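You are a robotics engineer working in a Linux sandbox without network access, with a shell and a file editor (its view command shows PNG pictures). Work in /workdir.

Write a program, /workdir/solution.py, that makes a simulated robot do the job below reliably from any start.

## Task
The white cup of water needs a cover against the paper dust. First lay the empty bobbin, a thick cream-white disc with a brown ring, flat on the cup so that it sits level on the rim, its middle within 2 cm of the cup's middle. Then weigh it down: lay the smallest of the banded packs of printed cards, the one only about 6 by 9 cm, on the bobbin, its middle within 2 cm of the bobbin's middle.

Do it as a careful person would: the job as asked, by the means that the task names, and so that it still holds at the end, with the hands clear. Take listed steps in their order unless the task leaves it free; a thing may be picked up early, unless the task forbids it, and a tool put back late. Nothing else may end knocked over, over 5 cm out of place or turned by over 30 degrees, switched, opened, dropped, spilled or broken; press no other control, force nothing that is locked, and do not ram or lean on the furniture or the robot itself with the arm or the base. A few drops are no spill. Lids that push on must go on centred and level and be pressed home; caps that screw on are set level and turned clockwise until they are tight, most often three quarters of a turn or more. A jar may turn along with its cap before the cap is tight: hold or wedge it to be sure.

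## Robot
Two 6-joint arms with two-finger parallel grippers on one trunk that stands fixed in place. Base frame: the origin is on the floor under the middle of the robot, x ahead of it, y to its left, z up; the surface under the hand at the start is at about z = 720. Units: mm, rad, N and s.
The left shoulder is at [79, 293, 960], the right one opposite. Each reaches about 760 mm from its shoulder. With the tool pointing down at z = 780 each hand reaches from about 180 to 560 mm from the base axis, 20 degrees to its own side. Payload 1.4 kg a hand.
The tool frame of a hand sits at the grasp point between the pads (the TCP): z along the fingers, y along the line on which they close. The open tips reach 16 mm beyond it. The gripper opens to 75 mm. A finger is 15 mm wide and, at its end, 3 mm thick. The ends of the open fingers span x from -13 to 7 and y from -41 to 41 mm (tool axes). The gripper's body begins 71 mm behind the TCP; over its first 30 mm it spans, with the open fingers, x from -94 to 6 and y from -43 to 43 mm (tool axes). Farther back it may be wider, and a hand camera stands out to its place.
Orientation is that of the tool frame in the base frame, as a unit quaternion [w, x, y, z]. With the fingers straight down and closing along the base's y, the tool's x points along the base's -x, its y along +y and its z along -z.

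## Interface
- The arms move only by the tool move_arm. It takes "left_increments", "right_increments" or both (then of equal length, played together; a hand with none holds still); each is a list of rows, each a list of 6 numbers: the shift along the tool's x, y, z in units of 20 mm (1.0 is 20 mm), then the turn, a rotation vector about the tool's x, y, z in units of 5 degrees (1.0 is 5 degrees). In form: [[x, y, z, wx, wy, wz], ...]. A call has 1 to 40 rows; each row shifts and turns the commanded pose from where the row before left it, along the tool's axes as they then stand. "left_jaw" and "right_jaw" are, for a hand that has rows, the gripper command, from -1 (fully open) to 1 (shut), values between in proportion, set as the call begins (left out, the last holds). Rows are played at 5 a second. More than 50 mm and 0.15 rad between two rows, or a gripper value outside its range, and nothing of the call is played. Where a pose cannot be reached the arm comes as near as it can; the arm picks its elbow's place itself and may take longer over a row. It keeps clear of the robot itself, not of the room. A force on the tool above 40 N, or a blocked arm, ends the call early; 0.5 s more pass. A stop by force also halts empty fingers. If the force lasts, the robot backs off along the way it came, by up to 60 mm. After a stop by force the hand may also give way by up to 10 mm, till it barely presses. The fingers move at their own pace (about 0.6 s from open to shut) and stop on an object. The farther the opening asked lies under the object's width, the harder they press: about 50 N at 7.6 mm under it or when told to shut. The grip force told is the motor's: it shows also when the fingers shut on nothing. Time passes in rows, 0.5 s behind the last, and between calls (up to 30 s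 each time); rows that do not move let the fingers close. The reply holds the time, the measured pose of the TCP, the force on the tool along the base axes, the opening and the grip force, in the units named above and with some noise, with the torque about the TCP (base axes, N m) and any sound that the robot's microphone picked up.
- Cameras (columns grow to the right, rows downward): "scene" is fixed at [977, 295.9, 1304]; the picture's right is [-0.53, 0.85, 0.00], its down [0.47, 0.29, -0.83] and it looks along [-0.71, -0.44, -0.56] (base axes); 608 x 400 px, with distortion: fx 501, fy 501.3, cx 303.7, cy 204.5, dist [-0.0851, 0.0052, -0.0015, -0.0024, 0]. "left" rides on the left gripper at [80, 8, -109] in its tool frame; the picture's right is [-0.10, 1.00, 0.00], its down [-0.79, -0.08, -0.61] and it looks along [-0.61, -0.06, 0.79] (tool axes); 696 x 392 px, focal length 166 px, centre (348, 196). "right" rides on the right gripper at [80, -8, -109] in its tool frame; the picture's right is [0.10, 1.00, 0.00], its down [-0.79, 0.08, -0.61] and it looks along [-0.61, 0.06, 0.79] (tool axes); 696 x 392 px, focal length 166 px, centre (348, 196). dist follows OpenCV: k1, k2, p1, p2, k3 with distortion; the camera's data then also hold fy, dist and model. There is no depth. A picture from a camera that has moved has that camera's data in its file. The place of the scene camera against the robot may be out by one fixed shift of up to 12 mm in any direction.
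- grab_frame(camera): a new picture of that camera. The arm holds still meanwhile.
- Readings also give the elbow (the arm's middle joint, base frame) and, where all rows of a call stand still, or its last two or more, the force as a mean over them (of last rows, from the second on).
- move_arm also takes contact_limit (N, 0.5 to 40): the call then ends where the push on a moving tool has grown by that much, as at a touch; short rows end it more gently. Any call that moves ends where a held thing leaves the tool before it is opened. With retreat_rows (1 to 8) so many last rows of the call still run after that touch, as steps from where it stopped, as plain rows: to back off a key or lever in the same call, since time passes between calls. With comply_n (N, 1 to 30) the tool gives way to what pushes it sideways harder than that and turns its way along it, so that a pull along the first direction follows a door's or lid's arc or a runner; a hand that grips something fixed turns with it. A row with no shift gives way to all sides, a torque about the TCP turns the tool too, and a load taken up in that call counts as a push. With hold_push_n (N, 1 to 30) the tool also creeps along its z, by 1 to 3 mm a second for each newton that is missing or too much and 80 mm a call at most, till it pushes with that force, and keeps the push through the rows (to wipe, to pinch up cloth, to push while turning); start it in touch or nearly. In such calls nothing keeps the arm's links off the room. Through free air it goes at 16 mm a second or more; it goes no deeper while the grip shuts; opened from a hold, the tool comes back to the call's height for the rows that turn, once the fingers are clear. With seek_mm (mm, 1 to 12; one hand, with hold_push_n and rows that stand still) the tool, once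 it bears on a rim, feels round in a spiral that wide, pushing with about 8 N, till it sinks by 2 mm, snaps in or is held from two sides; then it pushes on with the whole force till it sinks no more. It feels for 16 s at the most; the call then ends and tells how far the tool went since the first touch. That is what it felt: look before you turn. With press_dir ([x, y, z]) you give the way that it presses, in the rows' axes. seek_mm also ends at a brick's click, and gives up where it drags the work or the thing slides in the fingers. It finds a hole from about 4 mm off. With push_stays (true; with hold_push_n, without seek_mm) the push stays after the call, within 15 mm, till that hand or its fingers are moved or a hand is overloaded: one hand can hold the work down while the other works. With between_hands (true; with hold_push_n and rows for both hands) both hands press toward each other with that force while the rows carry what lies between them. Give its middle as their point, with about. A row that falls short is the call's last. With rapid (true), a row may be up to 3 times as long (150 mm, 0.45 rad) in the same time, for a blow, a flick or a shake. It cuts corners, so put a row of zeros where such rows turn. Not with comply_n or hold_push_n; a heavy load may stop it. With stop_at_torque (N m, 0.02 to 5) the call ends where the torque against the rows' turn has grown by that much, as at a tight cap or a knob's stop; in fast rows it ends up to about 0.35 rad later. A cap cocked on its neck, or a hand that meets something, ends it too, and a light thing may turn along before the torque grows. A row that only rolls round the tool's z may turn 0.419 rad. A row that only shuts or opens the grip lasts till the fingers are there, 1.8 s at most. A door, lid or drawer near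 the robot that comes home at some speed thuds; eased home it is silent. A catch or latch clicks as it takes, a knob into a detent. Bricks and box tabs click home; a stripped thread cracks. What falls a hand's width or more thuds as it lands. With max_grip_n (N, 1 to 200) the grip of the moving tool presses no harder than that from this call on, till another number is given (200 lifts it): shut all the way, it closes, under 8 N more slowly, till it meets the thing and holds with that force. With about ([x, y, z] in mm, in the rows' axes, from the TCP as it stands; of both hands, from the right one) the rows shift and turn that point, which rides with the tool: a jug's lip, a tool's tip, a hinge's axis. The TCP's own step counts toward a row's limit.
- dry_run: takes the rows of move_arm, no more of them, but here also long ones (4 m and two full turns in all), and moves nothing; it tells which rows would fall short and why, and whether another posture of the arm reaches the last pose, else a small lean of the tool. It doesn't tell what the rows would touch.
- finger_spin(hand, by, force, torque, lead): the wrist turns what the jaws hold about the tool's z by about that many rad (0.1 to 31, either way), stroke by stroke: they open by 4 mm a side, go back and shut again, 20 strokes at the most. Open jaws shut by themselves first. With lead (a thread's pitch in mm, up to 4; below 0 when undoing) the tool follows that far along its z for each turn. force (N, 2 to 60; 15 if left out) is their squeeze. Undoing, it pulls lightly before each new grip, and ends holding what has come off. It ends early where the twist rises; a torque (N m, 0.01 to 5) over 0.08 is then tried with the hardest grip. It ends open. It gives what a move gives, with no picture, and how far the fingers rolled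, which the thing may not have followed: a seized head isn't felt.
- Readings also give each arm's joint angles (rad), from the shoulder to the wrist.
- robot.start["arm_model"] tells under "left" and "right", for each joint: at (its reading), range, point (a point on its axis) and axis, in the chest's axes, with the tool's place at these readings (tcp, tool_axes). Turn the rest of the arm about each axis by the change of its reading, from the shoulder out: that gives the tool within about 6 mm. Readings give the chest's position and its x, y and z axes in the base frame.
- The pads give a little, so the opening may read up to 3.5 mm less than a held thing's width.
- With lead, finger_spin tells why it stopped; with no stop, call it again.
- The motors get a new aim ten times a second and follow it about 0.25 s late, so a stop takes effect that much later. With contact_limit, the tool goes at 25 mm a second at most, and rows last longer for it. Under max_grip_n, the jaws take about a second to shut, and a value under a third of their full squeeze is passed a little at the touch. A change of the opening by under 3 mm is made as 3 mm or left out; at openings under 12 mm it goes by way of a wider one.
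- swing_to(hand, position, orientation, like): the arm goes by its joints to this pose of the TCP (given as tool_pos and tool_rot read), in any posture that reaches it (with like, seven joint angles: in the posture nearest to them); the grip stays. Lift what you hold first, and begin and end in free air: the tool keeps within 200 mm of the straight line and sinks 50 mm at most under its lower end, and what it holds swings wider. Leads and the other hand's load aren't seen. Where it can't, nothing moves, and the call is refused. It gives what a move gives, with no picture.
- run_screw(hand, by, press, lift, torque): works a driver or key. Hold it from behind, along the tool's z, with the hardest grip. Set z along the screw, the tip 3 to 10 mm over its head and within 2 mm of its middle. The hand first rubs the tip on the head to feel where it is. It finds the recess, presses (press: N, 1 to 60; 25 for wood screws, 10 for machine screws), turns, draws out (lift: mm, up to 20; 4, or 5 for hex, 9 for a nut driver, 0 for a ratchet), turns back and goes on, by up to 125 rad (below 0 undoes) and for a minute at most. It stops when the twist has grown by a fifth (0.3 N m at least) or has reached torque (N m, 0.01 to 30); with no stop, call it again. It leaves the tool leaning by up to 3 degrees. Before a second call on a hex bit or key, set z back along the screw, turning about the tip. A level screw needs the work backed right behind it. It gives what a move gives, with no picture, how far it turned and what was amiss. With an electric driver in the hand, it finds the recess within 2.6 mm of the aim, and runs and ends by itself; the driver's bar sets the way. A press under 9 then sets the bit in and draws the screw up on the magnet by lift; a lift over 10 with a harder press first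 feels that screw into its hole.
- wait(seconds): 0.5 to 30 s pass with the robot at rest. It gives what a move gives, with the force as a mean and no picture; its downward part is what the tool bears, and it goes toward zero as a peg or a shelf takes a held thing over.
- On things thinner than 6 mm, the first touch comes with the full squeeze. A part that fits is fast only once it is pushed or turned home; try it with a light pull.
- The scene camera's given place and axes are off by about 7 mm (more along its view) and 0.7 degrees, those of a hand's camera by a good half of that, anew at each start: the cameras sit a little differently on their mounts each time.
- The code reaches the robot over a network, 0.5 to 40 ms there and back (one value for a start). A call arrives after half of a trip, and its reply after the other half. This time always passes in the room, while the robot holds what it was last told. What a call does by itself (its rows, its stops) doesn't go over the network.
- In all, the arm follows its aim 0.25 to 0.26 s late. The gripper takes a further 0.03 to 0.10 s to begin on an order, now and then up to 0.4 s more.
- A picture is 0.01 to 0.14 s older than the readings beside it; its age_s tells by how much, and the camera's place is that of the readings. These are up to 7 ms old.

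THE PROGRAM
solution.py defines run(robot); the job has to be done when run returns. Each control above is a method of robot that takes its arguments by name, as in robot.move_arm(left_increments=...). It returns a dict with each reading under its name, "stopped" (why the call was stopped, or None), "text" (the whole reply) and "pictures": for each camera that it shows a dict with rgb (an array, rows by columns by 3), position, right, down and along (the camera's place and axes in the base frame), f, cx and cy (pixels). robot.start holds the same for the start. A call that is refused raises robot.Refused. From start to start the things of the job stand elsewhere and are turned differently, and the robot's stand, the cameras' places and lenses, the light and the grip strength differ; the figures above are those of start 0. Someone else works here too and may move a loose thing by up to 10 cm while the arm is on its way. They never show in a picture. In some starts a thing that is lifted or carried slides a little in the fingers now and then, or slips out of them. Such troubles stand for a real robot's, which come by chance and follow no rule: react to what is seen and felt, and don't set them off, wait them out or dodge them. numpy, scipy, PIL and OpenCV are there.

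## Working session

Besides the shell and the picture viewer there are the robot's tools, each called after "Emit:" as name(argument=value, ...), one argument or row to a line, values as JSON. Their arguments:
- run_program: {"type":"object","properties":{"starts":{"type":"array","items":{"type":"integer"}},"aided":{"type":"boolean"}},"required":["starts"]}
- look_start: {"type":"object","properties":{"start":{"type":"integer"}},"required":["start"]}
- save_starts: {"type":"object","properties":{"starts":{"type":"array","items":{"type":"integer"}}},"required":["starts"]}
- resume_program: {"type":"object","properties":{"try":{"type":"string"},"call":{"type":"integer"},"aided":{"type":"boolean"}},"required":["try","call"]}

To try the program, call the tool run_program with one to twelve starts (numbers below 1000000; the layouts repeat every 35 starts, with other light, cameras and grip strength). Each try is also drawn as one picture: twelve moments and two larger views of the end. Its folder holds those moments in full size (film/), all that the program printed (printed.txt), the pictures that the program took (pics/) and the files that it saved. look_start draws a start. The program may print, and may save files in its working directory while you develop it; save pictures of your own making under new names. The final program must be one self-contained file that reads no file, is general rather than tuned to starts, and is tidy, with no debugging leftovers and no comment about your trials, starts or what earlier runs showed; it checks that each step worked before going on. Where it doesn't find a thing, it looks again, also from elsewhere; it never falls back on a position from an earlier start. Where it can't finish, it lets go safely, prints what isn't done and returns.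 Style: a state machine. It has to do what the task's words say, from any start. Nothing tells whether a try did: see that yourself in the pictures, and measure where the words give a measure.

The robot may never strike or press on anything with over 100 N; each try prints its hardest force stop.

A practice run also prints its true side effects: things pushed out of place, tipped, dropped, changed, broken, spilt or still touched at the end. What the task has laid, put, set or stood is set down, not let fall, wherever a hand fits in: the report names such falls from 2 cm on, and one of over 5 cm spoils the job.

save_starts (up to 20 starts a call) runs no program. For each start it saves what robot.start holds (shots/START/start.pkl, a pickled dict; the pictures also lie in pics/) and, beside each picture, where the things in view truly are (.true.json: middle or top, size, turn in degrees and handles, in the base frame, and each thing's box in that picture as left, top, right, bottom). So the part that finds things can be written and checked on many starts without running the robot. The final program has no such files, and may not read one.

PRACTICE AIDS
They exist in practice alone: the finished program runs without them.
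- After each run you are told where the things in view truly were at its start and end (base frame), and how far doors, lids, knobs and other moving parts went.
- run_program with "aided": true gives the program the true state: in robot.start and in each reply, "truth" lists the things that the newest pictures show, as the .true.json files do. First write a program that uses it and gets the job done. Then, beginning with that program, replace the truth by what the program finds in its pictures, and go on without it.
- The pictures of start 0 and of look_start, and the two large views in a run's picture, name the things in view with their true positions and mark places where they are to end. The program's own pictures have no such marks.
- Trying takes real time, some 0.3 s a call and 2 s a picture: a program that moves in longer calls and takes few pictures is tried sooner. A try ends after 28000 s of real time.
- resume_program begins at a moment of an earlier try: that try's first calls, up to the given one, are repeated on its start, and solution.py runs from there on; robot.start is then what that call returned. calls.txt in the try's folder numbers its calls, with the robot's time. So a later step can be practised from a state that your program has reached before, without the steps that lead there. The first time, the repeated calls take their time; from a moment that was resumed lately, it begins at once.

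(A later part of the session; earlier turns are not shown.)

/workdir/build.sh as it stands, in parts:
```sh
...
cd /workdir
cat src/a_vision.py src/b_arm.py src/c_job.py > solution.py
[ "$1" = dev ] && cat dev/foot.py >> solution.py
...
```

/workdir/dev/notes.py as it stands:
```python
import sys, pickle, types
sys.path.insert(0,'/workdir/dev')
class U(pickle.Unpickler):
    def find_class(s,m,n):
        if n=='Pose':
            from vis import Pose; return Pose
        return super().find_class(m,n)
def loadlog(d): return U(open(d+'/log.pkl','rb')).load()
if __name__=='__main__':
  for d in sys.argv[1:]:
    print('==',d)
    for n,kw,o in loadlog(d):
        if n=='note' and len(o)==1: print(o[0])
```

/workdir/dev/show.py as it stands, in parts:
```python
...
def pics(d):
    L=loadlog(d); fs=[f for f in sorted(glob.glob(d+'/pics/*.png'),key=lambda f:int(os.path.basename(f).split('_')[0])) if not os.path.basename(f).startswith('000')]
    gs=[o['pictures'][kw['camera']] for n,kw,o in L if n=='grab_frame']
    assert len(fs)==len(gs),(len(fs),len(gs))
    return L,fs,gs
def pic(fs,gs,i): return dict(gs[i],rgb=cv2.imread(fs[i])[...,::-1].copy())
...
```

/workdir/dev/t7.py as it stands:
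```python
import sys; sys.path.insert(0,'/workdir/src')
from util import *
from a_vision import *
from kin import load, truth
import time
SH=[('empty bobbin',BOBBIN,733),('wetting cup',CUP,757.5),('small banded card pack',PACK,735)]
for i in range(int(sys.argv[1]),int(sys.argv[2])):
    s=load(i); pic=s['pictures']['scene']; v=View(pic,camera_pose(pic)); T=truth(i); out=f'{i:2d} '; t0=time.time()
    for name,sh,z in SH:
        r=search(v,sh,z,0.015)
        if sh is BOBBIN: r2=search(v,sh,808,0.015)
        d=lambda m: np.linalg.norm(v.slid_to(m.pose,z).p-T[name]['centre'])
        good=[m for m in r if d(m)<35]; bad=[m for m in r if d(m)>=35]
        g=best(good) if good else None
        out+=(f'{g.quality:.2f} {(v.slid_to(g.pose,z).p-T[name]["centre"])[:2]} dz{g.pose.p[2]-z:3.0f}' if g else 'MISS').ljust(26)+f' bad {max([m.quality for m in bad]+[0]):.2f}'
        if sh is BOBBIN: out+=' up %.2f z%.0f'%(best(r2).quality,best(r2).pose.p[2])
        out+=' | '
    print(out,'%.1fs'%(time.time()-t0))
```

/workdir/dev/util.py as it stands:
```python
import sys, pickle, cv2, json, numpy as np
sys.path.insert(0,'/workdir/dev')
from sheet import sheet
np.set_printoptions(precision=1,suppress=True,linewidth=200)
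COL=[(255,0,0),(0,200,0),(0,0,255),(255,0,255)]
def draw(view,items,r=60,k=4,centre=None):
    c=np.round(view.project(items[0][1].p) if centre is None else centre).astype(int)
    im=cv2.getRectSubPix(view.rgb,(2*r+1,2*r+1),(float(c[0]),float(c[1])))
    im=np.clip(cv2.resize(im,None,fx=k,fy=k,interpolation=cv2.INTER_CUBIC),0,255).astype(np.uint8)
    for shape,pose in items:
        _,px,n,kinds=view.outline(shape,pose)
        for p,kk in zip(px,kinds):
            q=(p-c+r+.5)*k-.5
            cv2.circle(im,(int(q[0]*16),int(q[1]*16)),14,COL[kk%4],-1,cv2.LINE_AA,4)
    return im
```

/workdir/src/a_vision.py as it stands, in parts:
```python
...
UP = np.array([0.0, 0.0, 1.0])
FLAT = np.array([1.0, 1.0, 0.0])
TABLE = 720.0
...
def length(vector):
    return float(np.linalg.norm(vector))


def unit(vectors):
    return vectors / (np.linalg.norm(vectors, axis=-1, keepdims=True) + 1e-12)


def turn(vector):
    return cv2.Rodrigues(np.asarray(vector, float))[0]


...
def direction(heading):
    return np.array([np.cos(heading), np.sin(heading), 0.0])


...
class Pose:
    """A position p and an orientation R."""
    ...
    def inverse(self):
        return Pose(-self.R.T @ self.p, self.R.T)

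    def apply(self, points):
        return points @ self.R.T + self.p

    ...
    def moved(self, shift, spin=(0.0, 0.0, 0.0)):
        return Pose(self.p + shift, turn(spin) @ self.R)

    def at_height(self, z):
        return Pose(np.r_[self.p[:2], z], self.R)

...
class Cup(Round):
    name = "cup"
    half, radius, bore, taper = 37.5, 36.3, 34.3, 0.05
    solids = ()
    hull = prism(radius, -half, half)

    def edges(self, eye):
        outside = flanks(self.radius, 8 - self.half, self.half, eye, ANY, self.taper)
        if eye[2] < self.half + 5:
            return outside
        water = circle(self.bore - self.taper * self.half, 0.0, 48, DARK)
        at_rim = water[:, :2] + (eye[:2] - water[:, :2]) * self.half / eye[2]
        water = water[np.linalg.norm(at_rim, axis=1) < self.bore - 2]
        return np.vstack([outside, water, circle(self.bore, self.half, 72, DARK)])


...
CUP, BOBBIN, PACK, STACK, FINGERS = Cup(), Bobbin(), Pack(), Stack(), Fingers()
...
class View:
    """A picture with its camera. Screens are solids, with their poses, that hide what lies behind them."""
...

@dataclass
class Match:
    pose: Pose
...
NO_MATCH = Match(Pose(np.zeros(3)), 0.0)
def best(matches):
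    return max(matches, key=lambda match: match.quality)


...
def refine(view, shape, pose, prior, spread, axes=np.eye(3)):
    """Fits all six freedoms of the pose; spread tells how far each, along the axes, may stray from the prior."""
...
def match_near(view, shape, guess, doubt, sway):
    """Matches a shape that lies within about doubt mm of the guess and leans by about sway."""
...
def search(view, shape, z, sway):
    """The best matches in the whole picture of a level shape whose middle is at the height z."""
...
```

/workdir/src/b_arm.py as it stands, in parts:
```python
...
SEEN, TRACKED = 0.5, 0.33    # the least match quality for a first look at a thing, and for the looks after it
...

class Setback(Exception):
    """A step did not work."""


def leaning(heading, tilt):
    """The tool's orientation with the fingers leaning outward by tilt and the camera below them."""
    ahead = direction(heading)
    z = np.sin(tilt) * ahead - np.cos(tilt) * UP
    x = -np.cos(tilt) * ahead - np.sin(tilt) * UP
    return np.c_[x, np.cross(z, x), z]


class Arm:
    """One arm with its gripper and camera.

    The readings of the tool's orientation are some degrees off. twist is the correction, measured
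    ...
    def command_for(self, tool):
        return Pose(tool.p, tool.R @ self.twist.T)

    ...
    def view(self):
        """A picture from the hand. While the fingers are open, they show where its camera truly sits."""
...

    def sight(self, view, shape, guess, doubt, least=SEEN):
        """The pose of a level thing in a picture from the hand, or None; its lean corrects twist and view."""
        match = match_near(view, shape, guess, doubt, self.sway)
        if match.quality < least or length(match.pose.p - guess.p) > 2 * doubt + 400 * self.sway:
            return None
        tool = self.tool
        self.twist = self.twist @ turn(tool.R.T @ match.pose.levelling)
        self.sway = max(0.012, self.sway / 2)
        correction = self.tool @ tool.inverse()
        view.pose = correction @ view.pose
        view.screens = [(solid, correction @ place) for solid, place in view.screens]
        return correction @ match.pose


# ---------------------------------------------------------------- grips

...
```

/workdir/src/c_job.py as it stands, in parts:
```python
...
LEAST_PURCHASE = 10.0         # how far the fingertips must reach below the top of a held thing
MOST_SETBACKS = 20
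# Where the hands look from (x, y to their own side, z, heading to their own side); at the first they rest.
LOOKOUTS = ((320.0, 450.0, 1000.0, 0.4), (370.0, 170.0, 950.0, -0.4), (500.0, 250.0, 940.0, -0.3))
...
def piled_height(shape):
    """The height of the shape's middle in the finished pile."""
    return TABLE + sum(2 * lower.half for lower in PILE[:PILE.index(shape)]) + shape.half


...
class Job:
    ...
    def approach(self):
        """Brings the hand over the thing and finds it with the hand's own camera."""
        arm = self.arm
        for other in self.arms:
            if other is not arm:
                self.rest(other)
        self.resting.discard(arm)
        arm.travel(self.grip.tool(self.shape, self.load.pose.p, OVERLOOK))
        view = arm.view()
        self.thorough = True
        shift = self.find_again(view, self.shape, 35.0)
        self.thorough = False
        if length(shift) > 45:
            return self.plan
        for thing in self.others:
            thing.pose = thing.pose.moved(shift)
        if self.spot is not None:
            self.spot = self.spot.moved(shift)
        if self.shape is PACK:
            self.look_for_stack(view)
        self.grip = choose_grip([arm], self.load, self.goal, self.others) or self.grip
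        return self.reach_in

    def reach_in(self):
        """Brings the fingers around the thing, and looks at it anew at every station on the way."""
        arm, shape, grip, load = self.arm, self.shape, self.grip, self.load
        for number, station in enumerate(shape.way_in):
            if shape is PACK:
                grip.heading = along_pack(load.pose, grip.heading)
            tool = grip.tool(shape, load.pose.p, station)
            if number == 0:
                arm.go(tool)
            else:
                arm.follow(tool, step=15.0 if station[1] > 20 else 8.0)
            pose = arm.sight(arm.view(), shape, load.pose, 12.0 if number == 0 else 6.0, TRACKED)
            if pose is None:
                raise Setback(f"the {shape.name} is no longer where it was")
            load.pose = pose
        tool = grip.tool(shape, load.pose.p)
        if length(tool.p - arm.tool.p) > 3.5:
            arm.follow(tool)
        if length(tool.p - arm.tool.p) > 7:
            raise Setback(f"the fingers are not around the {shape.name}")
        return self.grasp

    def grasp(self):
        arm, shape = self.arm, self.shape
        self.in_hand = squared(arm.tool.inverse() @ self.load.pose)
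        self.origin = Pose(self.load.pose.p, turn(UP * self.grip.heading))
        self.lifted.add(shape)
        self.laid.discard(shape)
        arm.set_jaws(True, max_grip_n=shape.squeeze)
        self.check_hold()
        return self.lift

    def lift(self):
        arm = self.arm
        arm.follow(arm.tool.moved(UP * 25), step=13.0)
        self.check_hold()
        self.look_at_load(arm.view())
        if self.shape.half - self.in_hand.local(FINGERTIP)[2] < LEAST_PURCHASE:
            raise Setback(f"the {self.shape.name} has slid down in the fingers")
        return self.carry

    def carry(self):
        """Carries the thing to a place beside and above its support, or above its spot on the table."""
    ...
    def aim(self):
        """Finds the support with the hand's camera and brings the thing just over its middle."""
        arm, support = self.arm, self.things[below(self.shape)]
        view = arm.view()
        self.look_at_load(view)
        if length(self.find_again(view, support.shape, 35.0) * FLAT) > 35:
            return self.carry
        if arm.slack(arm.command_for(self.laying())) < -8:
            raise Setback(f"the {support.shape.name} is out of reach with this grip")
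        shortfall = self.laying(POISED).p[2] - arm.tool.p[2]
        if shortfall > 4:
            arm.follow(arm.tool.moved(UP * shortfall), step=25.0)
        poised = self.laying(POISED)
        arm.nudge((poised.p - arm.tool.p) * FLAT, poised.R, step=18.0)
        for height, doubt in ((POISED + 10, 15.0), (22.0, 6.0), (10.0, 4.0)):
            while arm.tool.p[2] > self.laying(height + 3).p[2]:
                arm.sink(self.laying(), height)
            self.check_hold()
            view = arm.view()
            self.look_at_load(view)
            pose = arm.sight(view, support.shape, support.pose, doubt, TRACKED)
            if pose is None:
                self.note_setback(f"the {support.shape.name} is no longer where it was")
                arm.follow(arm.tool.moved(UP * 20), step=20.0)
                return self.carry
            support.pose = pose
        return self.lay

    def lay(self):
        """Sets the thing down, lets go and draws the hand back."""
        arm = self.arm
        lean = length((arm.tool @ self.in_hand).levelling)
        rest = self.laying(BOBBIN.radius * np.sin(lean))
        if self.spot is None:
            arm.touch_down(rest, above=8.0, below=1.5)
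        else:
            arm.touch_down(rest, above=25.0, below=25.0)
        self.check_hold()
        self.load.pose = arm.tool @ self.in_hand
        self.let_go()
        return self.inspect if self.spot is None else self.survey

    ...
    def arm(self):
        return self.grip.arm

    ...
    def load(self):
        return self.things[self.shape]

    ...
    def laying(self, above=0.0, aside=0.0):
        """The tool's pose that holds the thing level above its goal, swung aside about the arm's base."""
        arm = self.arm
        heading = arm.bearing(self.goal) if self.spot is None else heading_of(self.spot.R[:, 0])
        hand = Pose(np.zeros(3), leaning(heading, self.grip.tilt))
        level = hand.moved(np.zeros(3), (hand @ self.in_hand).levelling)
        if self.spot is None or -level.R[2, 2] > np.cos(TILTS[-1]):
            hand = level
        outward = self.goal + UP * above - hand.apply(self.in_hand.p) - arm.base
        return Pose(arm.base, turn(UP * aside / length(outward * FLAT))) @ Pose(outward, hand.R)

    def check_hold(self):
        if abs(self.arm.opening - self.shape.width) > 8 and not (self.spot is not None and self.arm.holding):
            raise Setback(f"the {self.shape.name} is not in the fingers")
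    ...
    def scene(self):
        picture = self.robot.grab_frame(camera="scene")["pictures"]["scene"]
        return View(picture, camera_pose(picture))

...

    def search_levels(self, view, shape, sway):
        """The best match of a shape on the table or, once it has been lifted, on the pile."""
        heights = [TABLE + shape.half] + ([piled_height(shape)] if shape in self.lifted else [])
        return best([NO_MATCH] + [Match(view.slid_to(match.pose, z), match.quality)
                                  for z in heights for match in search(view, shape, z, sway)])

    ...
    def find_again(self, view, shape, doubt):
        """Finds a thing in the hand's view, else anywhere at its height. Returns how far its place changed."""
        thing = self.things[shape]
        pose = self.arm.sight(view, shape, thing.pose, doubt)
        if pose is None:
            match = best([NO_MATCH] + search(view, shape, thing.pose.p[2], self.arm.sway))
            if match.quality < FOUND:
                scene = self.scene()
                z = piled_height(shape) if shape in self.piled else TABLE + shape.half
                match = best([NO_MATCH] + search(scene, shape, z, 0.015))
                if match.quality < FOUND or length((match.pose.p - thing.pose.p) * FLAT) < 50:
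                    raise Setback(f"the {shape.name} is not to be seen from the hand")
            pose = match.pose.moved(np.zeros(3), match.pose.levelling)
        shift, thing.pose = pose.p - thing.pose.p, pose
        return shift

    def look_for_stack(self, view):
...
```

```bash
cd /workdir/dev; cat > t16.py <<'E'
"""relative errors of pairs of fits in one picture"""
import glob,sys,numpy as np,collections
from notes import loadlog
np.set_printoptions(precision=1,suppress=True,linewidth=200)
KEY={'pack':'small','bobbin':'empty','cup':'wetti'}
S=collections.defaultdict(list)
for d in sorted(sum([glob.glob('../runs/'+a+'_*') for a in sys.argv[1:]],[])):
    L=loadlog(d); state=None; G=collections.defaultdict(list)
    for n,kw,o in L:
        if n=='note' and o[0].startswith('# '): state=o[0].split()[1]
        if n=='fit' and o['name'] in KEY and state in('aim','inspect') and o['q']>0.45 and KEY[o['name']] in o['truth']: G[state,o['grab']].append(o)
    for (state,g),fs in G.items():
        for a,b in zip(fs,fs[1:]):
            ta,tb=[np.array(f['truth'][KEY[f['name']]]['centre']) for f in (a,b)]
            e=(a['pose'][0]-b['pose'][0])-(ta-tb)
            u=a['pose'][0]-a['cam'][0]; u[2]=0; u/=np.linalg.norm(u); v=np.cross([0,0,1],u)
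            off=np.linalg.norm((ta-tb)[:2]); h=ta[2]-tb[2]-{'cup':50.5,'bobbin':28}[b['name']]
            cls='aside' if off>40 else 'high' if h>33 else 'mid' if h>18 else 'low'
            down=np.degrees(np.arcsin(-(b['pose'][0]-b['cam'][0])[2]/np.linalg.norm(b['pose'][0]-b['cam'][0])))
            S[state,a['name'],b['name'],cls].append((e@u,e@v,e[2],down))
for k in sorted(S):
    a=np.array(S[k]); print(k,len(a),'mean',a.mean(0),'sd',a.std(0),'min',a.min(0),'max',a.max(0))
for k in (('aim','bobbin','cup','low'),('inspect','bobbin','cup','low')):
    a=np.array(S[k]); print(k); print(a[np.argsort(a[:,3])][:,[0,2,3]].T)
E
python3 t16.py 010 011 012
```

```text
('aim', 'bobbin', 'cup', 'aside') 34 mean [ 3.4  0.1 -1.8 42.6] sd [3.3 2.  1.4 6.8] min [-1.9 -2.6 -4.2 24.8] max [11.4  5.1  2.5 49.2]
('aim', 'bobbin', 'cup', 'high') 25 mean [ 4.4  0.  -2.7 50.1] sd [2.  0.7 1.2 5. ] min [-1.6 -1.  -5.2 35.2] max [ 7.1  1.2  0.5 55.7]
('aim', 'bobbin', 'cup', 'low') 34 mean [ 3.9  0.1 -2.  40.1] sd [1.9 0.4 1.3 7.1] min [ 0.2 -1.3 -5.3 24.1] max [10.   0.8  0.3 50.1]
('aim', 'bobbin', 'cup', 'mid') 33 mean [ 3.7 -0.1 -2.1 42.8] sd [2.2 0.6 1.2 6.7] min [-1.8 -1.6 -3.9 27.4] max [11.2  0.8  1.2 51.9]
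('aim', 'pack', 'bobbin', 'aside') 38 mean [-0.5  0.9  0.7 33.8] sd [3.3 1.9 2.2 7.5] min [-6.9 -3.  -6.3 16.3] max [ 5.1  4.8  6.2 42.3]
('aim', 'pack', 'bobbin', 'high') 26 mean [-0.1  0.5 -0.7 42. ] sd [1.2 0.6 2.2 6.1] min [-3.7 -1.  -6.8 25.6] max [ 2.8  1.7  1.8 49.8]
('aim', 'pack', 'bobbin', 'low') 35 mean [ 1.9  0.1 -1.8 31.7] sd [2.5 0.5 2.7 8.2] min [-3.  -0.8 -6.6 14.5] max [ 5.8  1.4  3.6 44.3]
('aim', 'pack', 'bobbin', 'mid') 35 mean [ 1.8  0.1 -2.1 32.3] sd [2.2 0.5 2.8 8.2] min [-2.8 -1.  -6.4 18.7] max [ 5.7  1.   2.9 45.5]
('inspect', 'bobbin', 'cup', 'low') 54 mean [ 3.   0.3 -1.4 39.6] sd [5.4 0.8 4.3 5.7] min [-11.2  -2.5 -10.6  25. ] max [11.5  1.9 15.  48.6]
('inspect', 'pack', 'bobbin', 'low') 24 mean [ 3.1 -0.4 -2.9 30.8] sd [4.2 1.3 4.8 6. ] min [ -2.8  -5.5 -20.5  20.5] max [14.4  1.9  2.1 38.2]
('inspect', 'pack', 'cup', 'mid') 9 mean [11.4  0.1 -6.9 48.9] sd [0.8 0.5 1.7 2.1] min [10.2 -0.6 -9.1 46.2] max [12.6  0.9 -3.7 52.7]
('aim', 'bobbin', 'cup', 'low')
[[ 0.7  1.   0.2  6.3  1.  10.   0.9  3.2  3.9  4.4  6.2  4.8  3.5  6.4  3.8  3.5  4.5  4.6  3.6  3.6  3.8  3.   4.7  3.7  3.4  2.2  4.8  5.9  3.2  5.4  3.8  4.1  6.8  3.3]
 [ 0.2 -0.2  0.  -0.4  0.3 -1.5  0.1 -1.  -1.5 -2.7 -3.  -2.8 -2.7 -0.4 -2.6 -2.  -2.8 -3.4 -2.4 -2.5 -3.  -2.  -3.3 -2.7 -1.9 -1.2 -3.3 -2.4 -1.1 -2.7 -2.9 -1.7 -5.3 -2.8]
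 [24.1 24.3 25.4 26.3 28.3 28.3 33.2 36.6 39.2 40.3 41.1 41.6 41.7 41.9 42.3 42.6 42.8 42.9 43.1 43.3 43.4 43.5 43.5 43.9 44.1 44.3 44.5 44.9 45.1 45.2 45.5 46.9 47.7 50.1]]
('inspect', 'bobbin', 'cup', 'low')
[[ -4.7  -2.7  -3.8  -4.2  -0.2  -5.5  -4.2  -1.7  -3.2   7.5  -2.5 -11.2  10.3   3.3  -4.8  -0.1  -2.2  -1.4  11.5  10.1   2.    0.3   0.2   6.9  -3.4  10.5   8.4   2.1   6.6  -1.4   2.6   8.5
    9.1   8.7   6.8   7.9   6.7   5.5   8.9   8.2   8.6   8.    4.4  -1.7   0.    9.   -1.3   1.    5.6   6.7   7.6   9.    6.9   4.1]
 [  0.7   1.    0.1   0.4  -0.    0.5  -1.6  -2.9   0.1  -1.    3.    5.9  -1.4  -1.    7.   -2.8  -6.3  -4.8  -3.8  -2.8  -0.3  -5.8  -3.7  -2.7  -3.7  -4.4  -4.6  -4.   -1.9   5.2  -3.5  -3.6
   -2.   -2.9  -3.4  -3.   -6.3  -2.1  -4.1  -2.3  -4.9  -4.7   6.    7.5  -1.3  -5.4   6.6  -5.7  -0.3  -4.6  -2.6 -10.6  -2.8  15. ]
 [ 25.   26.8  27.2  28.   28.   32.3  32.6  32.7  32.8  33.7  34.8  35.8  36.   36.6  37.   38.3  38.6  38.7  38.8  38.8  39.1  39.4  39.4  39.8  39.9  40.   40.   40.4  40.8  41.2  41.3  41.5
   41.9  42.   42.1  42.4  42.4  42.4  43.   43.8  43.9  44.   44.4  45.2  45.3  45.4  45.4  46.4  46.4  46.8  47.   47.2  47.5  48.6]]
```

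```bash
cd /workdir/dev; cat > t17.py <<'E'
import sys, glob, collections
sys.path.insert(0,'/workdir/src')
from util import *
from show import pics, pic
from a_vision import *
D=[]
for d in sorted(glob.glob('../runs/01[012]_*')):
    L,fs,gs=pics(d); state=None; G=collections.defaultdict(list)
    for n,kw,o in L:
        if n=='note' and o[0].startswith('# '): state=o[0].split()[1]
        if n=='fit' and o['name'] in ('bobbin','cup') and state in('aim','inspect') and o['q']>0.42 and 'empty' in o['truth'] and 'wetti' in o['truth']: G[state,o['grab']].append(o)
    for (state,g),f in G.items():
        if [x['name'] for x in f]!=['bobbin','cup']: continue
        a,b=f; rel=np.array(a['truth']['empty']['centre'])-a['truth']['wetti']['centre']
        if state=='aim' and (rel[2]>75 or np.linalg.norm(rel[:2])>40): continue
        v=View(pic(fs,gs,g),Pose(*b['cam'])); v.screens=[(s,Pose(p,R)) for s,p,R in b['screens']]
        if state=='inspect' and len(v.screens)>3: state='inspect2'
        D.append((state,v,a,b,rel))
def trial(**kw):
    for k,x in kw.items(): setattr(CUP,k,x)
    R=collections.defaultdict(list)
    for state,v,a,b,rel in D:
        guess=Pose(*b['guess']); dd=b['doubt']; sp=[dd,dd,dd,b['sway'],b['sway'],0.1]
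        true=Pose(a['pose'][0]-rel,b['pose'][1])
        m=best([refine(v,CUP,p,guess,sp) for p in (Pose(*b['pose']),true)])
        e=(a['pose'][0]-m.pose.p)-rel; u=unit((a['pose'][0]-v.pose.p)*FLAT)
        R[state].append((e@u,e[2],m.quality*100))
    print(kw,*['| %s %s sd %s'%(k,np.mean(R[k],0),np.std(R[k],0)[:2]) for k in sorted(R)])
    for k in kw: delattr(CUP,k)
trial()
for r,b in ((36.3,35.3),(37,34.3),(37,35),(37,35.5),(37.3,35.3),(37.6,35.6)): trial(radius=r,bore=b)
for t in (0.03,0.04,0.06,0.07): trial(radius=37,bore=35.2,taper=t)
E
python3 t17.py
```

```text
{} | aim [ 3.9 -1.9 69.4] sd [2.3 1.3] | inspect [ 3.3 -3.1 63. ] sd [5.2 2. ] | inspect2 [ 1.   1.7 62.3] sd [5.  5.5]
{'radius': 36.3, 'bore': 35.3} | aim [ 3.2 -2.  68.7] sd [2.2 1.6] | inspect [ 3.6 -3.6 63.9] sd [5.4 2.2] | inspect2 [ 0.8  1.3 62.7] sd [5.2 5.8]
{'radius': 37, 'bore': 34.3} | aim [ 1.5 -0.2 66. ] sd [2.6 1.2] | inspect [ 0.2 -3.5 60.5] sd [4.9 2. ] | inspect2 [-1.8  2.9 61.7] sd [5.1 4.3]
{'radius': 37, 'bore': 35} | aim [ 1.5 -0.6 69.6] sd [2.2 1.2] | inspect [ 0.3 -3.5 60.9] sd [5. 2.] | inspect2 [-1.8  2.7 61.7] sd [5.1 4.3]
{'radius': 37, 'bore': 35.5} | aim [ 1.3 -0.9 70.2] sd [2.2 1.3] | inspect [ 0.2 -3.4 61. ] sd [5. 2.] | inspect2 [-1.8  2.4 62.2] sd [5.1 4.4]
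{'radius': 37.3, 'bore': 35.3} | aim [ 0.5 -0.1 69.5] sd [2.1 1.2] | inspect [-0.9 -3.8 60.4] sd [5.1 2. ] | inspect2 [-2.9  2.9 60.9] sd [4.6 4.2]
{'radius': 37.6, 'bore': 35.6} | aim [-0.3  0.3 69.4] sd [2.  1.2] | inspect [-2.  -4.  60.2] sd [4.9 2. ] | inspect2 [-3.1  2.9 60.4] sd [4.6 3.9]
{'radius': 37, 'bore': 35.2, 'taper': 0.03} | aim [-0.1  0.5 62.8] sd [2.1 1.3] | inspect [-2.8 -3.5 55.1] sd [4.2 2. ] | inspect2 [-3.8  3.5 55.9] sd [4.6 3.1]
{'radius': 37, 'bore': 35.2, 'taper': 0.04} | aim [ 0.7 -0.1 67.4] sd [2.4 1.2] | inspect [-1.4 -3.6 58.7] sd [4.5 1.9] | inspect2 [-2.7  2.9 59.3] sd [4.7 3.9]
{'radius': 37, 'bore': 35.2, 'taper': 0.06} | aim [ 2.4 -1.2 70.9] sd [2.4 1.4] | inspect [ 2.4 -3.2 63.8] sd [5.5 2. ] | inspect2 [-0.1  1.3 63.7] sd [5.2 4.7]
{'radius': 37, 'bore': 35.2, 'taper': 0.07} | aim [ 3.2 -1.6 70. ] sd [2.5 1.5] | inspect [ 4.3 -4.1 64.7] sd [5.9 2.4] | inspect2 [ 1.1  1.3 63. ] sd [5.5 6. ]
```

```bash
cd /workdir/dev; sed -i '/^trial()/,$d' t17.py; cat >> t17.py <<'E'
for r,b,t in ((37.4,35.5,0.055),(37.4,35.5,0.06),(37.7,35.8,0.055),(37.7,35.8,0.06),(37.7,36.2,0.06),(38,36.2,0.06),(38,36.2,0.065)): trial(radius=r,bore=b,taper=t)
E
python3 t17.py
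```

```text
{'radius': 37.4, 'bore': 35.5, 'taper': 0.055} | aim [ 0.7 -0.3 70.6] sd [2.3 1.2] | inspect [-0.5 -3.8 61.3] sd [5.2 2. ] | inspect2 [-2.7  2.8 62. ] sd [5.1 4.3]
{'radius': 37.4, 'bore': 35.5, 'taper': 0.06} | aim [ 1.3 -0.6 70.6] sd [2.4 1.3] | inspect [ 0.4 -3.7 62.2] sd [5.4 2. ] | inspect2 [-1.9  2.2 63.5] sd [5.2 4.4]
{'radius': 37.7, 'bore': 35.8, 'taper': 0.055} | aim [-0.2  0.1 70.4] sd [2.3 1.2] | inspect [-1.5 -3.9 60.7] sd [5.1 2. ] | inspect2 [-2.9  3.  59.9] sd [4.4 4.1]
{'radius': 37.7, 'bore': 35.8, 'taper': 0.06} | aim [ 0.3 -0.1 70.6] sd [2.5 1.3] | inspect [-0.8 -3.9 61.1] sd [5.3 2. ] | inspect2 [-3.   2.7 62.1] sd [5.1 4.3]
{'radius': 37.7, 'bore': 36.2, 'taper': 0.06} | aim [ 0.1 -0.3 69.5] sd [2.3 1.3] | inspect [-0.9 -4.  61.5] sd [5.3 2. ] | inspect2 [-3.   2.5 62.3] sd [5.1 4.4]
{'radius': 38, 'bore': 36.2, 'taper': 0.06} | aim [-0.6  0.2 70. ] sd [2.4 1.3] | inspect [-1.8 -4.1 61. ] sd [5.2 2. ] | inspect2 [-2.7  2.7 59.8] sd [4.5 4.3]
{'radius': 38, 'bore': 36.2, 'taper': 0.065} | aim [-0.1 -0.1 69.6] sd [2.4 1.4] | inspect [-1.2 -4.1 61.4] sd [5.4 2. ] | inspect2 [-2.6  2.8 60. ] sd [4.7 4.5]
```

```bash
cd /workdir; python3 - <<'E'
def edit(f,*pairs):
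    s=open(f).read()
    for a,b in pairs:
        assert s.count(a)==1,(f,s.count(a),a)
        s=s.replace(a,b)
    open(f,'w').write(s)
edit('src/a_vision.py',("37.5, 36.3, 34.3, 0.05","37.5, 37.5, 35.6, 0.057"),
('''    def at_height(self, z):''','''    def levelled(self):
        return self.moved(np.zeros(3), self.levelling)

    def at_height(self, z):'''))
s=open('src/b_arm.py').read()
old=s[s.index('    def sight(self'):s.index('# ---------------------------------------------------------------- grips')]
thing=s[s.index('@dataclass\nclass Thing'):s.index('@dataclass\nclass Grip')]
edit('src/b_arm.py',(old,'''    def sight(self, view, thing, doubt, least=SEEN):
        """Measures a level thing in a picture from the hand, if it is there. Its lean corrects twist and view."""
        match = match_near(view, thing.shape, thing.pose, doubt, self.sway)
        if match.quality < least or length(match.pose.p - thing.pose.p) > 2 * doubt + 400 * self.sway:
            return False
        tool = self.tool
        self.twist = self.twist @ turn(tool.R.T @ match.pose.levelling)
        self.sway = max(0.012, self.sway / 2)
        correction = self.tool @ tool.inverse()
        view.pose = correction @ view.pose
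        view.screens = [(solid, correction @ place) for solid, place in view.screens]
        thing.pose, thing.quality = correction @ match.pose, match.quality
        return True

    def track(self, view, thing, doubt):
        """Sights a thing once more. A match much poorer than the last one means that it has gone."""
        return self.sight(view, thing, doubt, max(TRACKED, 0.6 * thing.quality))


'''),(thing,''),
('''class Setback(Exception):
    """A step did not work."""

''','''class Setback(Exception):
    """A step did not work."""


@dataclass
class Thing:
    shape: object
    pose: Pose
    quality: float = 0.0    # of its last match in a picture from the hand

    @property
    def top(self):
        return self.pose.p + UP * self.shape.half

'''))
edit('src/c_job.py',
('''        arm, shape, grip, load = self.arm, self.shape, self.grip, self.load
''','''        arm, shape, grip, load = self.arm, self.shape, self.grip, self.load
        planned = load.pose.p
'''),
('''            pose = arm.sight(arm.view(), shape, load.pose, 12.0 if number == 0 else 6.0, TRACKED)
            if pose is None:
                raise Setback(f"the {shape.name} is no longer where it was")
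            load.pose = pose
''','''            if not arm.track(arm.view(), load, 12.0 if number == 0 else 6.0) or length((load.pose.p - planned) * FLAT) > 25:
                raise Setback(f"the {shape.name} is no longer where it was")
'''),
('''        self.lifted.add(shape)
''','''        if self.spot is not None:
            self.spot = self.spot.at_height(self.origin.p[2] - self.nominal_height(shape) + TABLE + shape.half)
        self.lifted.add(shape)
'''),
('''            pose = arm.sight(view, support.shape, support.pose, doubt, TRACKED)
            if pose is None:
''','''            if not arm.track(view, support, doubt):
'''),
('''                return self.carry
            support.pose = pose
''','''                return self.carry
'''),
("        self.load.pose = arm.tool @ self.in_hand\n","        self.load.pose = (arm.tool @ self.in_hand).levelled()\n"),
('''        pose = self.arm.sight(view, shape, thing.pose, doubt)
        if pose is None:
''','''        before = thing.pose.p
        if not self.arm.sight(view, thing, doubt):
'''),
('''                scene = self.scene()
                z = piled_height(shape) if shape in self.piled else TABLE + shape.half
                match = best([NO_MATCH] + search(scene, shape, z, 0.015))
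''','''                match = best([NO_MATCH] + search(self.scene(), shape, self.nominal_height(shape), 0.015))
'''),
('''            pose = match.pose.moved(np.zeros(3), match.pose.levelling)
        shift, thing.pose = pose.p - thing.pose.p, pose
        return shift
''','''            thing.pose = match.pose.levelled()
        return thing.pose.p - before
'''),
('''    def search_levels(self''','''    def nominal_height(self, shape):
        return piled_height(shape) if shape in self.piled else TABLE + shape.half

    def search_levels(self'''),
('''        """The tool's pose that holds the thing level above its goal, swung aside about the arm's base."""
''','''        """The tool's pose that holds the thing above its goal, swung aside about the arm's base.

        The thing is held level, or tipped up a little where the arm would otherwise fall short.
        """
'''),
('''            hand = level
''','''            hand = level
        if self.spot is None:
            slack = arm.slack(arm.command_for(hand.moved(self.goal - hand.apply(self.in_hand.p))))
            tip = np.clip((EASY_SLACK - slack) / 170, 0.0, MOST_TIP)
            hand = hand.moved(np.zeros(3), tip * np.cross(direction(heading), UP))
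'''),
('''MOST_SETBACKS = 20
''','''EASY_SLACK, MOST_TIP = 12.0, np.radians(5.0)
MOST_SETBACKS = 20
'''))
E
./build.sh dev; cd dev; (python3 t7.py 0 20 > /tmp/a.txt & python3 t7.py 20 40 > /tmp/b.txt; wait); cat /tmp/a.txt /tmp/b.txt | cut -d'|' -f2 | paste - - 
```

```text
1295 solution.py
 0.79 [ 7.8 -8.6] dz -8     bad 0.26 	 0.71 [ -2.6 -14.3] dz  4   bad 0.23 
 0.73 [-15.9  11.1] dz -4   bad 0.36 	 0.53 [4. 1.] dz -2         bad 0.31 
 0.80 [-3.6  3.8] dz -8     bad 0.19 	 0.76 [ 1.7 -3.4] dz -4     bad 0.26 
 0.77 [-1.6 -2.3] dz -5     bad 0.37 	 0.80 [ 5.9 -4.5] dz -6     bad 0.33 
 0.73 [-5.  10.2] dz -5     bad 0.19 	 0.81 [14.8  0.8] dz -5     bad 0.33 
 0.75 [0.7 4.3] dz -5       bad 0.23 	 0.68 [ -3.1 -12.1] dz -4   bad 0.26 
 0.78 [  6.2 -13.7] dz-11   bad 0.26 	 0.69 [-3.  -1.5] dz -9     bad 0.26 
 0.77 [-13.8   1.7] dz -6   bad 0.26 	 0.77 [  7.7 -10.3] dz -5   bad 0.23 
 0.69 [ 4.6 -4.8] dz -2     bad 0.37 	 0.75 [3.7 0.3] dz -6       bad 0.35 
 0.73 [ 9.7 10.2] dz -1     bad 0.29 	 0.78 [11.3 -0.6] dz -2     bad 0.33 
 0.79 [ 8.8 -8.6] dz -9     bad 0.25 	 0.81 [15.7 -7.8] dz -5     bad 0.25 
 0.75 [-1.3 14.1] dz -6     bad 0.24 	 0.82 [13.9 15.5] dz -7     bad 0.29 
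 0.79 [ -2.  -11.6] dz -5   bad 0.32 	 0.71 [-3.9 15.4] dz -2     bad 0.27 
 0.74 [-0.1 -0.4] dz -3     bad 0.25 	 0.71 [-16.  -16.4] dz -3   bad 0.28 
 0.66 [ -2.3 -10.1] dz -5   bad 0.34 	 0.73 [-0.6 -7.7] dz-13     bad 0.32 
 0.67 [ 3.4 -9.5] dz -2     bad 0.26 	 0.63 [-21.   12.3] dz -4   bad 0.27 
 0.71 [-7.8 -3.5] dz -3     bad 0.28 	 0.66 [-9.6 -0.6] dz -4     bad 0.25 
 0.65 [10.4  3.9] dz -4     bad 0.26 	 0.72 [3.3 6.1] dz -6       bad 0.29 
 0.85 [-8.6  5.5] dz-12     bad 0.23 	 0.76 [-4.9  0.9] dz-11     bad 0.33 
 0.79 [1.1 1.4] dz -6       bad 0.40 	 0.69 [ 0.8 -8.2] dz -8     bad 0.35 
```

Emit:
run_program(
  starts=[25,8,19,5,15,13,22,23,24,29,32,33],
  aided=true,
)

```text
start 25: the program ran to its end; ended at 143 s after 126 calls; force stops 0; side effects: none; picture: runs/013_start25/film.png
truly, at the start (base frame, mm): empty bobbin middle [362.0, -249.0, 733.0], turned -151.0 degrees; wetting cup middle [438.0, -98.0, 758.0], turned 92.0 degrees; small banded card pack middle [396.0, 20.0, 735.0], turned -138.0 degrees; banded card pack middle [410.0, 168.0, 825.0], turned -142.0 degrees; banded card pack middle [409.0, 168.0, 795.0], turned -141.0 degrees; banded card pack middle [408.0, 172.0, 765.0], turned -140.0 degrees; banded card pack middle [407.0, 167.0, 735.0], turned -139.0 degrees
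truly, at the end (base frame, mm): empty bobbin middle [441.0, -96.0, 808.0], turned -162.0 degrees; wetting cup middle [438.0, -98.0, 758.0], turned 92.0 degrees; small banded card pack middle [438.0, -100.0, 836.0], turned -152.0 degrees; small upright carton middle [530.0, 630.0, 820.0], turned -110.0 degrees; banded card pack middle [410.0, 168.0, 825.0], turned -142.0 degrees; banded card pack middle [409.0, 168.0, 795.0], turned -141.0 degrees; banded card pack middle [408.0, 172.0, 765.0], turned -140.0 degrees; banded card pack middle [407.0, 167.0, 735.0], turned -139.0 degrees; low sample box middle [420.0, 750.0, 740.0], turned -63.0 degrees
Setback: stopped in row 5 (right hand): the held thing left the tool; the commanded pose is now the measured one.
Done.

start 8: the program ran to its end; ended at 121 s after 103 calls; force stops 0; side effects: none; picture: runs/013_start8/film.png
truly, at the start (base frame, mm): empty bobbin middle [436.0, -76.0, 733.0], turned -37.0 degrees; wetting cup middle [652.0, -215.0, 758.0], turned -132.0 degrees; small banded card pack middle [586.0, 59.0, 735.0], turned -138.0 degrees; banded card pack middle [546.0, 218.0, 825.0], turned -142.0 degrees; banded card pack middle [545.0, 218.0, 795.0], turned -141.0 degrees; banded card pack middle [544.0, 222.0, 765.0], turned -140.0 degrees; banded card pack middle [543.0, 217.0, 735.0], turned -139.0 degrees
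truly, at the end (base frame, mm): empty bobbin middle [656.0, -214.0, 808.0], turned -68.0 degrees; wetting cup middle [652.0, -215.0, 758.0], turned -132.0 degrees; small banded card pack middle [653.0, -214.0, 836.0], turned -173.0 degrees; banded card pack middle [546.0, 218.0, 825.0], turned -142.0 degrees; banded card pack middle [545.0, 218.0, 795.0], turned -141.0 degrees; small upright carton middle [580.0, 680.0, 820.0], turned -110.0 degrees; banded card pack middle [544.0, 222.0, 765.0], turned -140.0 degrees; banded card pack middle [543.0, 217.0, 735.0], turned -139.0 degrees
Done.

start 19: the program ran to its end; ended at 125 s after 108 calls; force stops 0; side effects: none; picture: runs/013_start19/film.png
truly, at the start (base frame, mm): empty bobbin middle [388.0, -128.0, 733.0], turned -56.0 degrees; wetting cup middle [615.0, -103.0, 758.0], turned -1.0 degrees; small banded card pack middle [457.0, 115.0, 735.0], turned -138.0 degrees; banded card pack middle [451.0, 281.0, 825.0], turned -142.0 degrees; banded card pack middle [450.0, 281.0, 795.0], turned -141.0 degrees; banded card pack middle [449.0, 285.0, 765.0], turned -140.0 degrees; banded card pack middle [448.0, 280.0, 735.0], turned -139.0 degrees
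truly, at the end (base frame, mm): empty bobbin middle [620.0, -103.0, 808.0], turned -64.0 degrees; wetting cup middle [615.0, -104.0, 758.0], turned -1.0 degrees; small banded card pack middle [624.0, -101.0, 836.0], turned -163.0 degrees; banded card pack middle [451.0, 281.0, 825.0], turned -142.0 degrees; banded card pack middle [450.0, 281.0, 795.0], turned -141.0 degrees; banded card pack middle [449.0, 285.0, 765.0], turned -140.0 degrees; small upright carton middle [530.0, 630.0, 820.0], turned -110.0 degrees; banded card pack middle [448.0, 280.0, 735.0], turned -139.0 degrees; low sample box middle [420.0, 750.0, 740.0], turned -63.0 degrees
Done.

start 5: the program ran to its end; ended at 127 s after 112 calls; force stops 0; side effects: none; picture: runs/013_start5/film.png
truly, at the start (base frame, mm): empty bobbin middle [471.0, -72.0, 733.0], turned 99.0 degrees; wetting cup middle [715.0, -75.0, 758.0], turned -172.0 degrees; small banded card pack middle [589.0, 108.0, 735.0], turned -138.0 degrees; banded card pack middle [501.0, 280.0, 825.0], turned -142.0 degrees; banded card pack middle [500.0, 280.0, 795.0], turned -141.0 degrees; banded card pack middle [499.0, 284.0, 765.0], turned -140.0 degrees; banded card pack middle [498.0, 279.0, 735.0], turned -139.0 degrees
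truly, at the end (base frame, mm): empty bobbin middle [722.0, -73.0, 808.0], turned 88.0 degrees; wetting cup middle [715.0, -75.0, 758.0], turned -172.0 degrees; small banded card pack middle [724.0, -71.0, 836.0], turned -162.0 degrees; banded card pack middle [501.0, 280.0, 825.0], turned -142.0 degrees; banded card pack middle [500.0, 280.0, 795.0], turned -141.0 degrees; banded card pack middle [499.0, 284.0, 765.0], turned -140.0 degrees; banded card pack middle [498.0, 279.0, 735.0], turned -139.0 degrees; small upright carton middle [580.0, 680.0, 820.0], turned -110.0 degrees
Done.

start 15: the program ran to its end; ended at 678 s after 468 calls; force stops 1, the hardest at 40 N; side effects: none; picture: runs/013_start15/film.png
truly, at the start (base frame, mm): empty bobbin middle [483.0, -149.0, 733.0], turned -103.0 degrees; wetting cup middle [733.0, -125.0, 758.0], turned 98.0 degrees; small banded card pack middle [568.0, 55.0, 735.0], turned -138.0 degrees; banded card pack middle [614.0, 218.0, 825.0], turned -142.0 degrees; banded card pack middle [613.0, 218.0, 795.0], turned -141.0 degrees; banded card pack middle [612.0, 222.0, 765.0], turned -140.0 degrees; banded card pack middle [611.0, 217.0, 735.0], turned -139.0 degrees
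truly, at the end (base frame, mm): empty bobbin middle [753.0, -117.0, 808.0], turned -118.0 degrees; wetting cup middle [733.0, -125.0, 758.0], turned 97.0 degrees; small banded card pack middle [605.0, -30.0, 735.0], turned -155.0 degrees; banded card pack middle [614.0, 218.0, 825.0], turned -142.0 degrees; small upright carton middle [630.0, 680.0, 820.0], turned -110.0 degrees; banded card pack middle [613.0, 218.0, 795.0], turned -141.0 degrees; banded card pack middle [612.0, 222.0, 765.0], turned -140.0 degrees
Setback: the bobbin is no longer where it was.
Setback: the bobbin is no longer where it was.
Setback: the bobbin is not to be seen from the hand.
Setback: stopped in row 4 (right hand): the held thing left the tool; the commanded pose is now the measured one.
Setback: stopped in row 6 (right hand): the held thing left the tool; the commanded pose is now the measured one.
Setback: stopped in row 5 (right hand): the held thing left the tool; the commanded pose is now the measured one.
Setback: the bobbin lies askew, 19 mm off the cup's middle.
Setback: stopped in row 2 (right hand): the force on the tool passed its limit at 40 N (the readings are from after the stop); the commanded pose is now the measured one.
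Setback: the hand is blocked.
Setback: the hand is blocked.
Setback: the hand is blocked.
Setback: the hand is blocked.
Setback: the hand is blocked.
Setback: the hand is blocked.
Setback: the hand is blocked.
Setback: the hand is blocked.
Setback: the hand is blocked.
Setback: the hand is blocked.
Setback: the hand is blocked.
Setback: the hand is blocked.
Not done: the bobbin on the cup and the pack on the bobbin

start 13: the program ran to its end; ended at 129 s after 107 calls; force stops 0; side effects: none; picture: runs/013_start13/film.png
truly, at the start (base frame, mm): empty bobbin middle [448.0, -85.0, 733.0], turned 48.0 degrees; wetting cup middle [695.0, -79.0, 758.0], turned -101.0 degrees; small banded card pack middle [541.0, 161.0, 735.0], turned -138.0 degrees; banded card pack middle [551.0, 321.0, 825.0], turned -142.0 degrees; banded card pack middle [550.0, 321.0, 795.0], turned -141.0 degrees; banded card pack middle [549.0, 325.0, 765.0], turned -140.0 degrees; banded card pack middle [548.0, 320.0, 735.0], turned -139.0 degrees
truly, at the end (base frame, mm): empty bobbin middle [680.0, -82.0, 808.0], turned 40.0 degrees; wetting cup middle [695.0, -79.0, 758.0], turned -101.0 degrees; small banded card pack middle [677.0, -82.0, 836.0], turned -162.0 degrees; banded card pack middle [551.0, 321.0, 825.0], turned -142.0 degrees; banded card pack middle [550.0, 321.0, 795.0], turned -141.0 degrees; banded card pack middle [549.0, 325.0, 765.0], turned -140.0 degrees; banded card pack middle [548.0, 320.0, 735.0], turned -139.0 degrees; small upright carton middle [630.0, 680.0, 820.0], turned -110.0 degrees
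Done.

start 22: the program ran to its end; ended at 136 s after 103 calls; force stops 0; side effects: none; picture: runs/013_start22/film.png
truly, at the start (base frame, mm): empty bobbin middle [385.0, -166.0, 733.0], turned -161.0 degrees; wetting cup middle [532.0, -252.0, 758.0], turned -97.0 degrees; small banded card pack middle [430.0, -8.0, 735.0], turned -138.0 degrees; banded card pack middle [501.0, 161.0, 825.0], turned -142.0 degrees; banded card pack middle [500.0, 161.0, 795.0], turned -141.0 degrees; banded card pack middle [499.0, 165.0, 765.0], turned -140.0 degrees; banded card pack middle [498.0, 160.0, 735.0], turned -139.0 degrees
truly, at the end (base frame, mm): empty bobbin middle [535.0, -252.0, 808.0], turned 180.0 degrees; wetting cup middle [532.0, -252.0, 758.0], turned -97.0 degrees; small banded card pack middle [526.0, -255.0, 836.0], turned -172.0 degrees; banded card pack middle [501.0, 161.0, 825.0], turned -142.0 degrees; banded card pack middle [500.0, 161.0, 795.0], turned -141.0 degrees; banded card pack middle [499.0, 165.0, 765.0], turned -140.0 degrees; small upright carton middle [580.0, 730.0, 820.0], turned -110.0 degrees; banded card pack middle [498.0, 160.0, 735.0], turned -139.0 degrees
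Done.

start 23: the program ran to its end; ended at 124 s after 107 calls; force stops 0; side effects: none; picture: runs/013_start23/film.png
truly, at the start (base frame, mm): empty bobbin middle [464.0, -151.0, 733.0], turned -143.0 degrees; wetting cup middle [667.0, -145.0, 758.0], turned 159.0 degrees; small banded card pack middle [548.0, 9.0, 735.0], turned -138.0 degrees; banded card pack middle [593.0, 168.0, 825.0], turned -142.0 degrees; banded card pack middle [592.0, 168.0, 795.0], turned -141.0 degrees; banded card pack middle [591.0, 172.0, 765.0], turned -140.0 degrees; banded card pack middle [590.0, 167.0, 735.0], turned -139.0 degrees
truly, at the end (base frame, mm): empty bobbin middle [675.0, -145.0, 808.0], turned -148.0 degrees; wetting cup middle [667.0, -145.0, 758.0], turned 160.0 degrees; small banded card pack middle [679.0, -144.0, 836.0], turned -164.0 degrees; small upright carton middle [530.0, 630.0, 820.0], turned -110.0 degrees; banded card pack middle [593.0, 168.0, 825.0], turned -142.0 degrees; banded card pack middle [592.0, 168.0, 795.0], turned -141.0 degrees
Done.

start 24: the program ran to its end; ended at 124 s after 106 calls; force stops 0; side effects: none; picture: runs/013_start24/film.png
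truly, at the start (base frame, mm): empty bobbin middle [413.0, -191.0, 733.0], turned 139.0 degrees; wetting cup middle [567.0, -190.0, 758.0], turned 55.0 degrees; small banded card pack middle [508.0, 76.0, 735.0], turned -138.0 degrees; banded card pack middle [501.0, 240.0, 825.0], turned -142.0 degrees; banded card pack middle [500.0, 240.0, 795.0], turned -141.0 degrees; banded card pack middle [499.0, 244.0, 765.0], turned -140.0 degrees; banded card pack middle [498.0, 239.0, 735.0], turned -139.0 degrees
truly, at the end (base frame, mm): empty bobbin middle [570.0, -190.0, 808.0], turned 134.0 degrees; wetting cup middle [567.0, -190.0, 758.0], turned 55.0 degrees; small banded card pack middle [566.0, -191.0, 836.0], turned -164.0 degrees; banded card pack middle [501.0, 240.0, 825.0], turned -142.0 degrees; banded card pack middle [500.0, 240.0, 795.0], turned -141.0 degrees; banded card pack middle [499.0, 244.0, 765.0], turned -140.0 degrees; small upright carton middle [580.0, 630.0, 820.0], turned -110.0 degrees; banded card pack middle [498.0, 239.0, 735.0], turned -139.0 degrees; low sample box middle [470.0, 750.0, 740.0], turned -63.0 degrees
Done.

start 29: the program ran to its end; ended at 121 s after 108 calls; force stops 0; side effects: none; picture: runs/013_start29/film.png
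truly, at the start (base frame, mm): empty bobbin middle [479.0, -228.0, 733.0], turned -163.0 degrees; wetting cup middle [610.0, -241.0, 758.0], turned -106.0 degrees; small banded card pack middle [542.0, -13.0, 735.0], turned -138.0 degrees; banded card pack middle [551.0, 160.0, 825.0], turned -142.0 degrees; banded card pack middle [550.0, 160.0, 795.0], turned -141.0 degrees; banded card pack middle [549.0, 164.0, 765.0], turned -140.0 degrees; banded card pack middle [548.0, 159.0, 735.0], turned -139.0 degrees
truly, at the end (base frame, mm): empty bobbin middle [611.0, -241.0, 808.0], turned -164.0 degrees; wetting cup middle [611.0, -241.0, 758.0], turned -105.0 degrees; small banded card pack middle [607.0, -241.0, 836.0], turned -175.0 degrees; banded card pack middle [551.0, 160.0, 825.0], turned -142.0 degrees; banded card pack middle [550.0, 160.0, 795.0], turned -141.0 degrees; small upright carton middle [630.0, 680.0, 820.0], turned -110.0 degrees; banded card pack middle [549.0, 164.0, 765.0], turned -140.0 degrees
Done.

start 32: the program ran to its end; ended at 145 s after 119 calls; force stops 0; side effects: none; picture: runs/013_start32/film.png
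truly, at the start (base frame, mm): empty bobbin middle [405.0, -183.0, 733.0], turned 46.0 degrees; wetting cup middle [517.0, -144.0, 758.0], turned -156.0 degrees; small banded card pack middle [502.0, 99.0, 735.0], turned -138.0 degrees; banded card pack middle [450.0, 268.0, 825.0], turned -142.0 degrees; banded card pack middle [449.0, 268.0, 795.0], turned -141.0 degrees; banded card pack middle [448.0, 272.0, 765.0], turned -140.0 degrees; banded card pack middle [447.0, 267.0, 735.0], turned -139.0 degrees
truly, at the end (base frame, mm): empty bobbin middle [520.0, -144.0, 808.0], turned 61.0 degrees; wetting cup middle [518.0, -144.0, 758.0], turned -155.0 degrees; small banded card pack middle [514.0, -146.0, 836.0], turned -160.0 degrees; banded card pack middle [450.0, 268.0, 825.0], turned -142.0 degrees; banded card pack middle [449.0, 268.0, 795.0], turned -141.0 degrees; banded card pack middle [448.0, 272.0, 765.0], turned -140.0 degrees; banded card pack middle [447.0, 267.0, 735.0], turned -139.0 degrees
Setback: the bobbin is no longer where it was.
Done.

start 33: the program ran to its end; ended at 143 s after 124 calls; force stops 0; side effects: none; picture: runs/013_start33/film.png
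truly, at the start (base frame, mm): empty bobbin middle [337.0, -125.0, 733.0], turned -97.0 degrees; wetting cup middle [517.0, -130.0, 758.0], turned -119.0 degrees; small banded card pack middle [413.0, 135.0, 735.0], turned -138.0 degrees; banded card pack middle [451.0, 296.0, 825.0], turned -142.0 degrees; banded card pack middle [450.0, 296.0, 795.0], turned -141.0 degrees; banded card pack middle [449.0, 300.0, 765.0], turned -140.0 degrees; banded card pack middle [448.0, 295.0, 735.0], turned -139.0 degrees
truly, at the end (base frame, mm): empty bobbin middle [525.0, -130.0, 808.0], turned -127.0 degrees; wetting cup middle [517.0, -130.0, 758.0], turned -118.0 degrees; small banded card pack middle [529.0, -127.0, 836.0], turned -163.0 degrees; banded card pack middle [451.0, 296.0, 825.0], turned -142.0 degrees; banded card pack middle [450.0, 296.0, 795.0], turned -141.0 degrees; banded card pack middle [449.0, 300.0, 765.0], turned -140.0 degrees; small upright carton middle [530.0, 630.0, 820.0], turned -110.0 degrees; banded card pack middle [448.0, 295.0, 735.0], turned -139.0 degrees; low sample box middle [420.0, 750.0, 740.0], turned -63.0 degrees
Setback: the bobbin is no longer where it was.
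Done.
```

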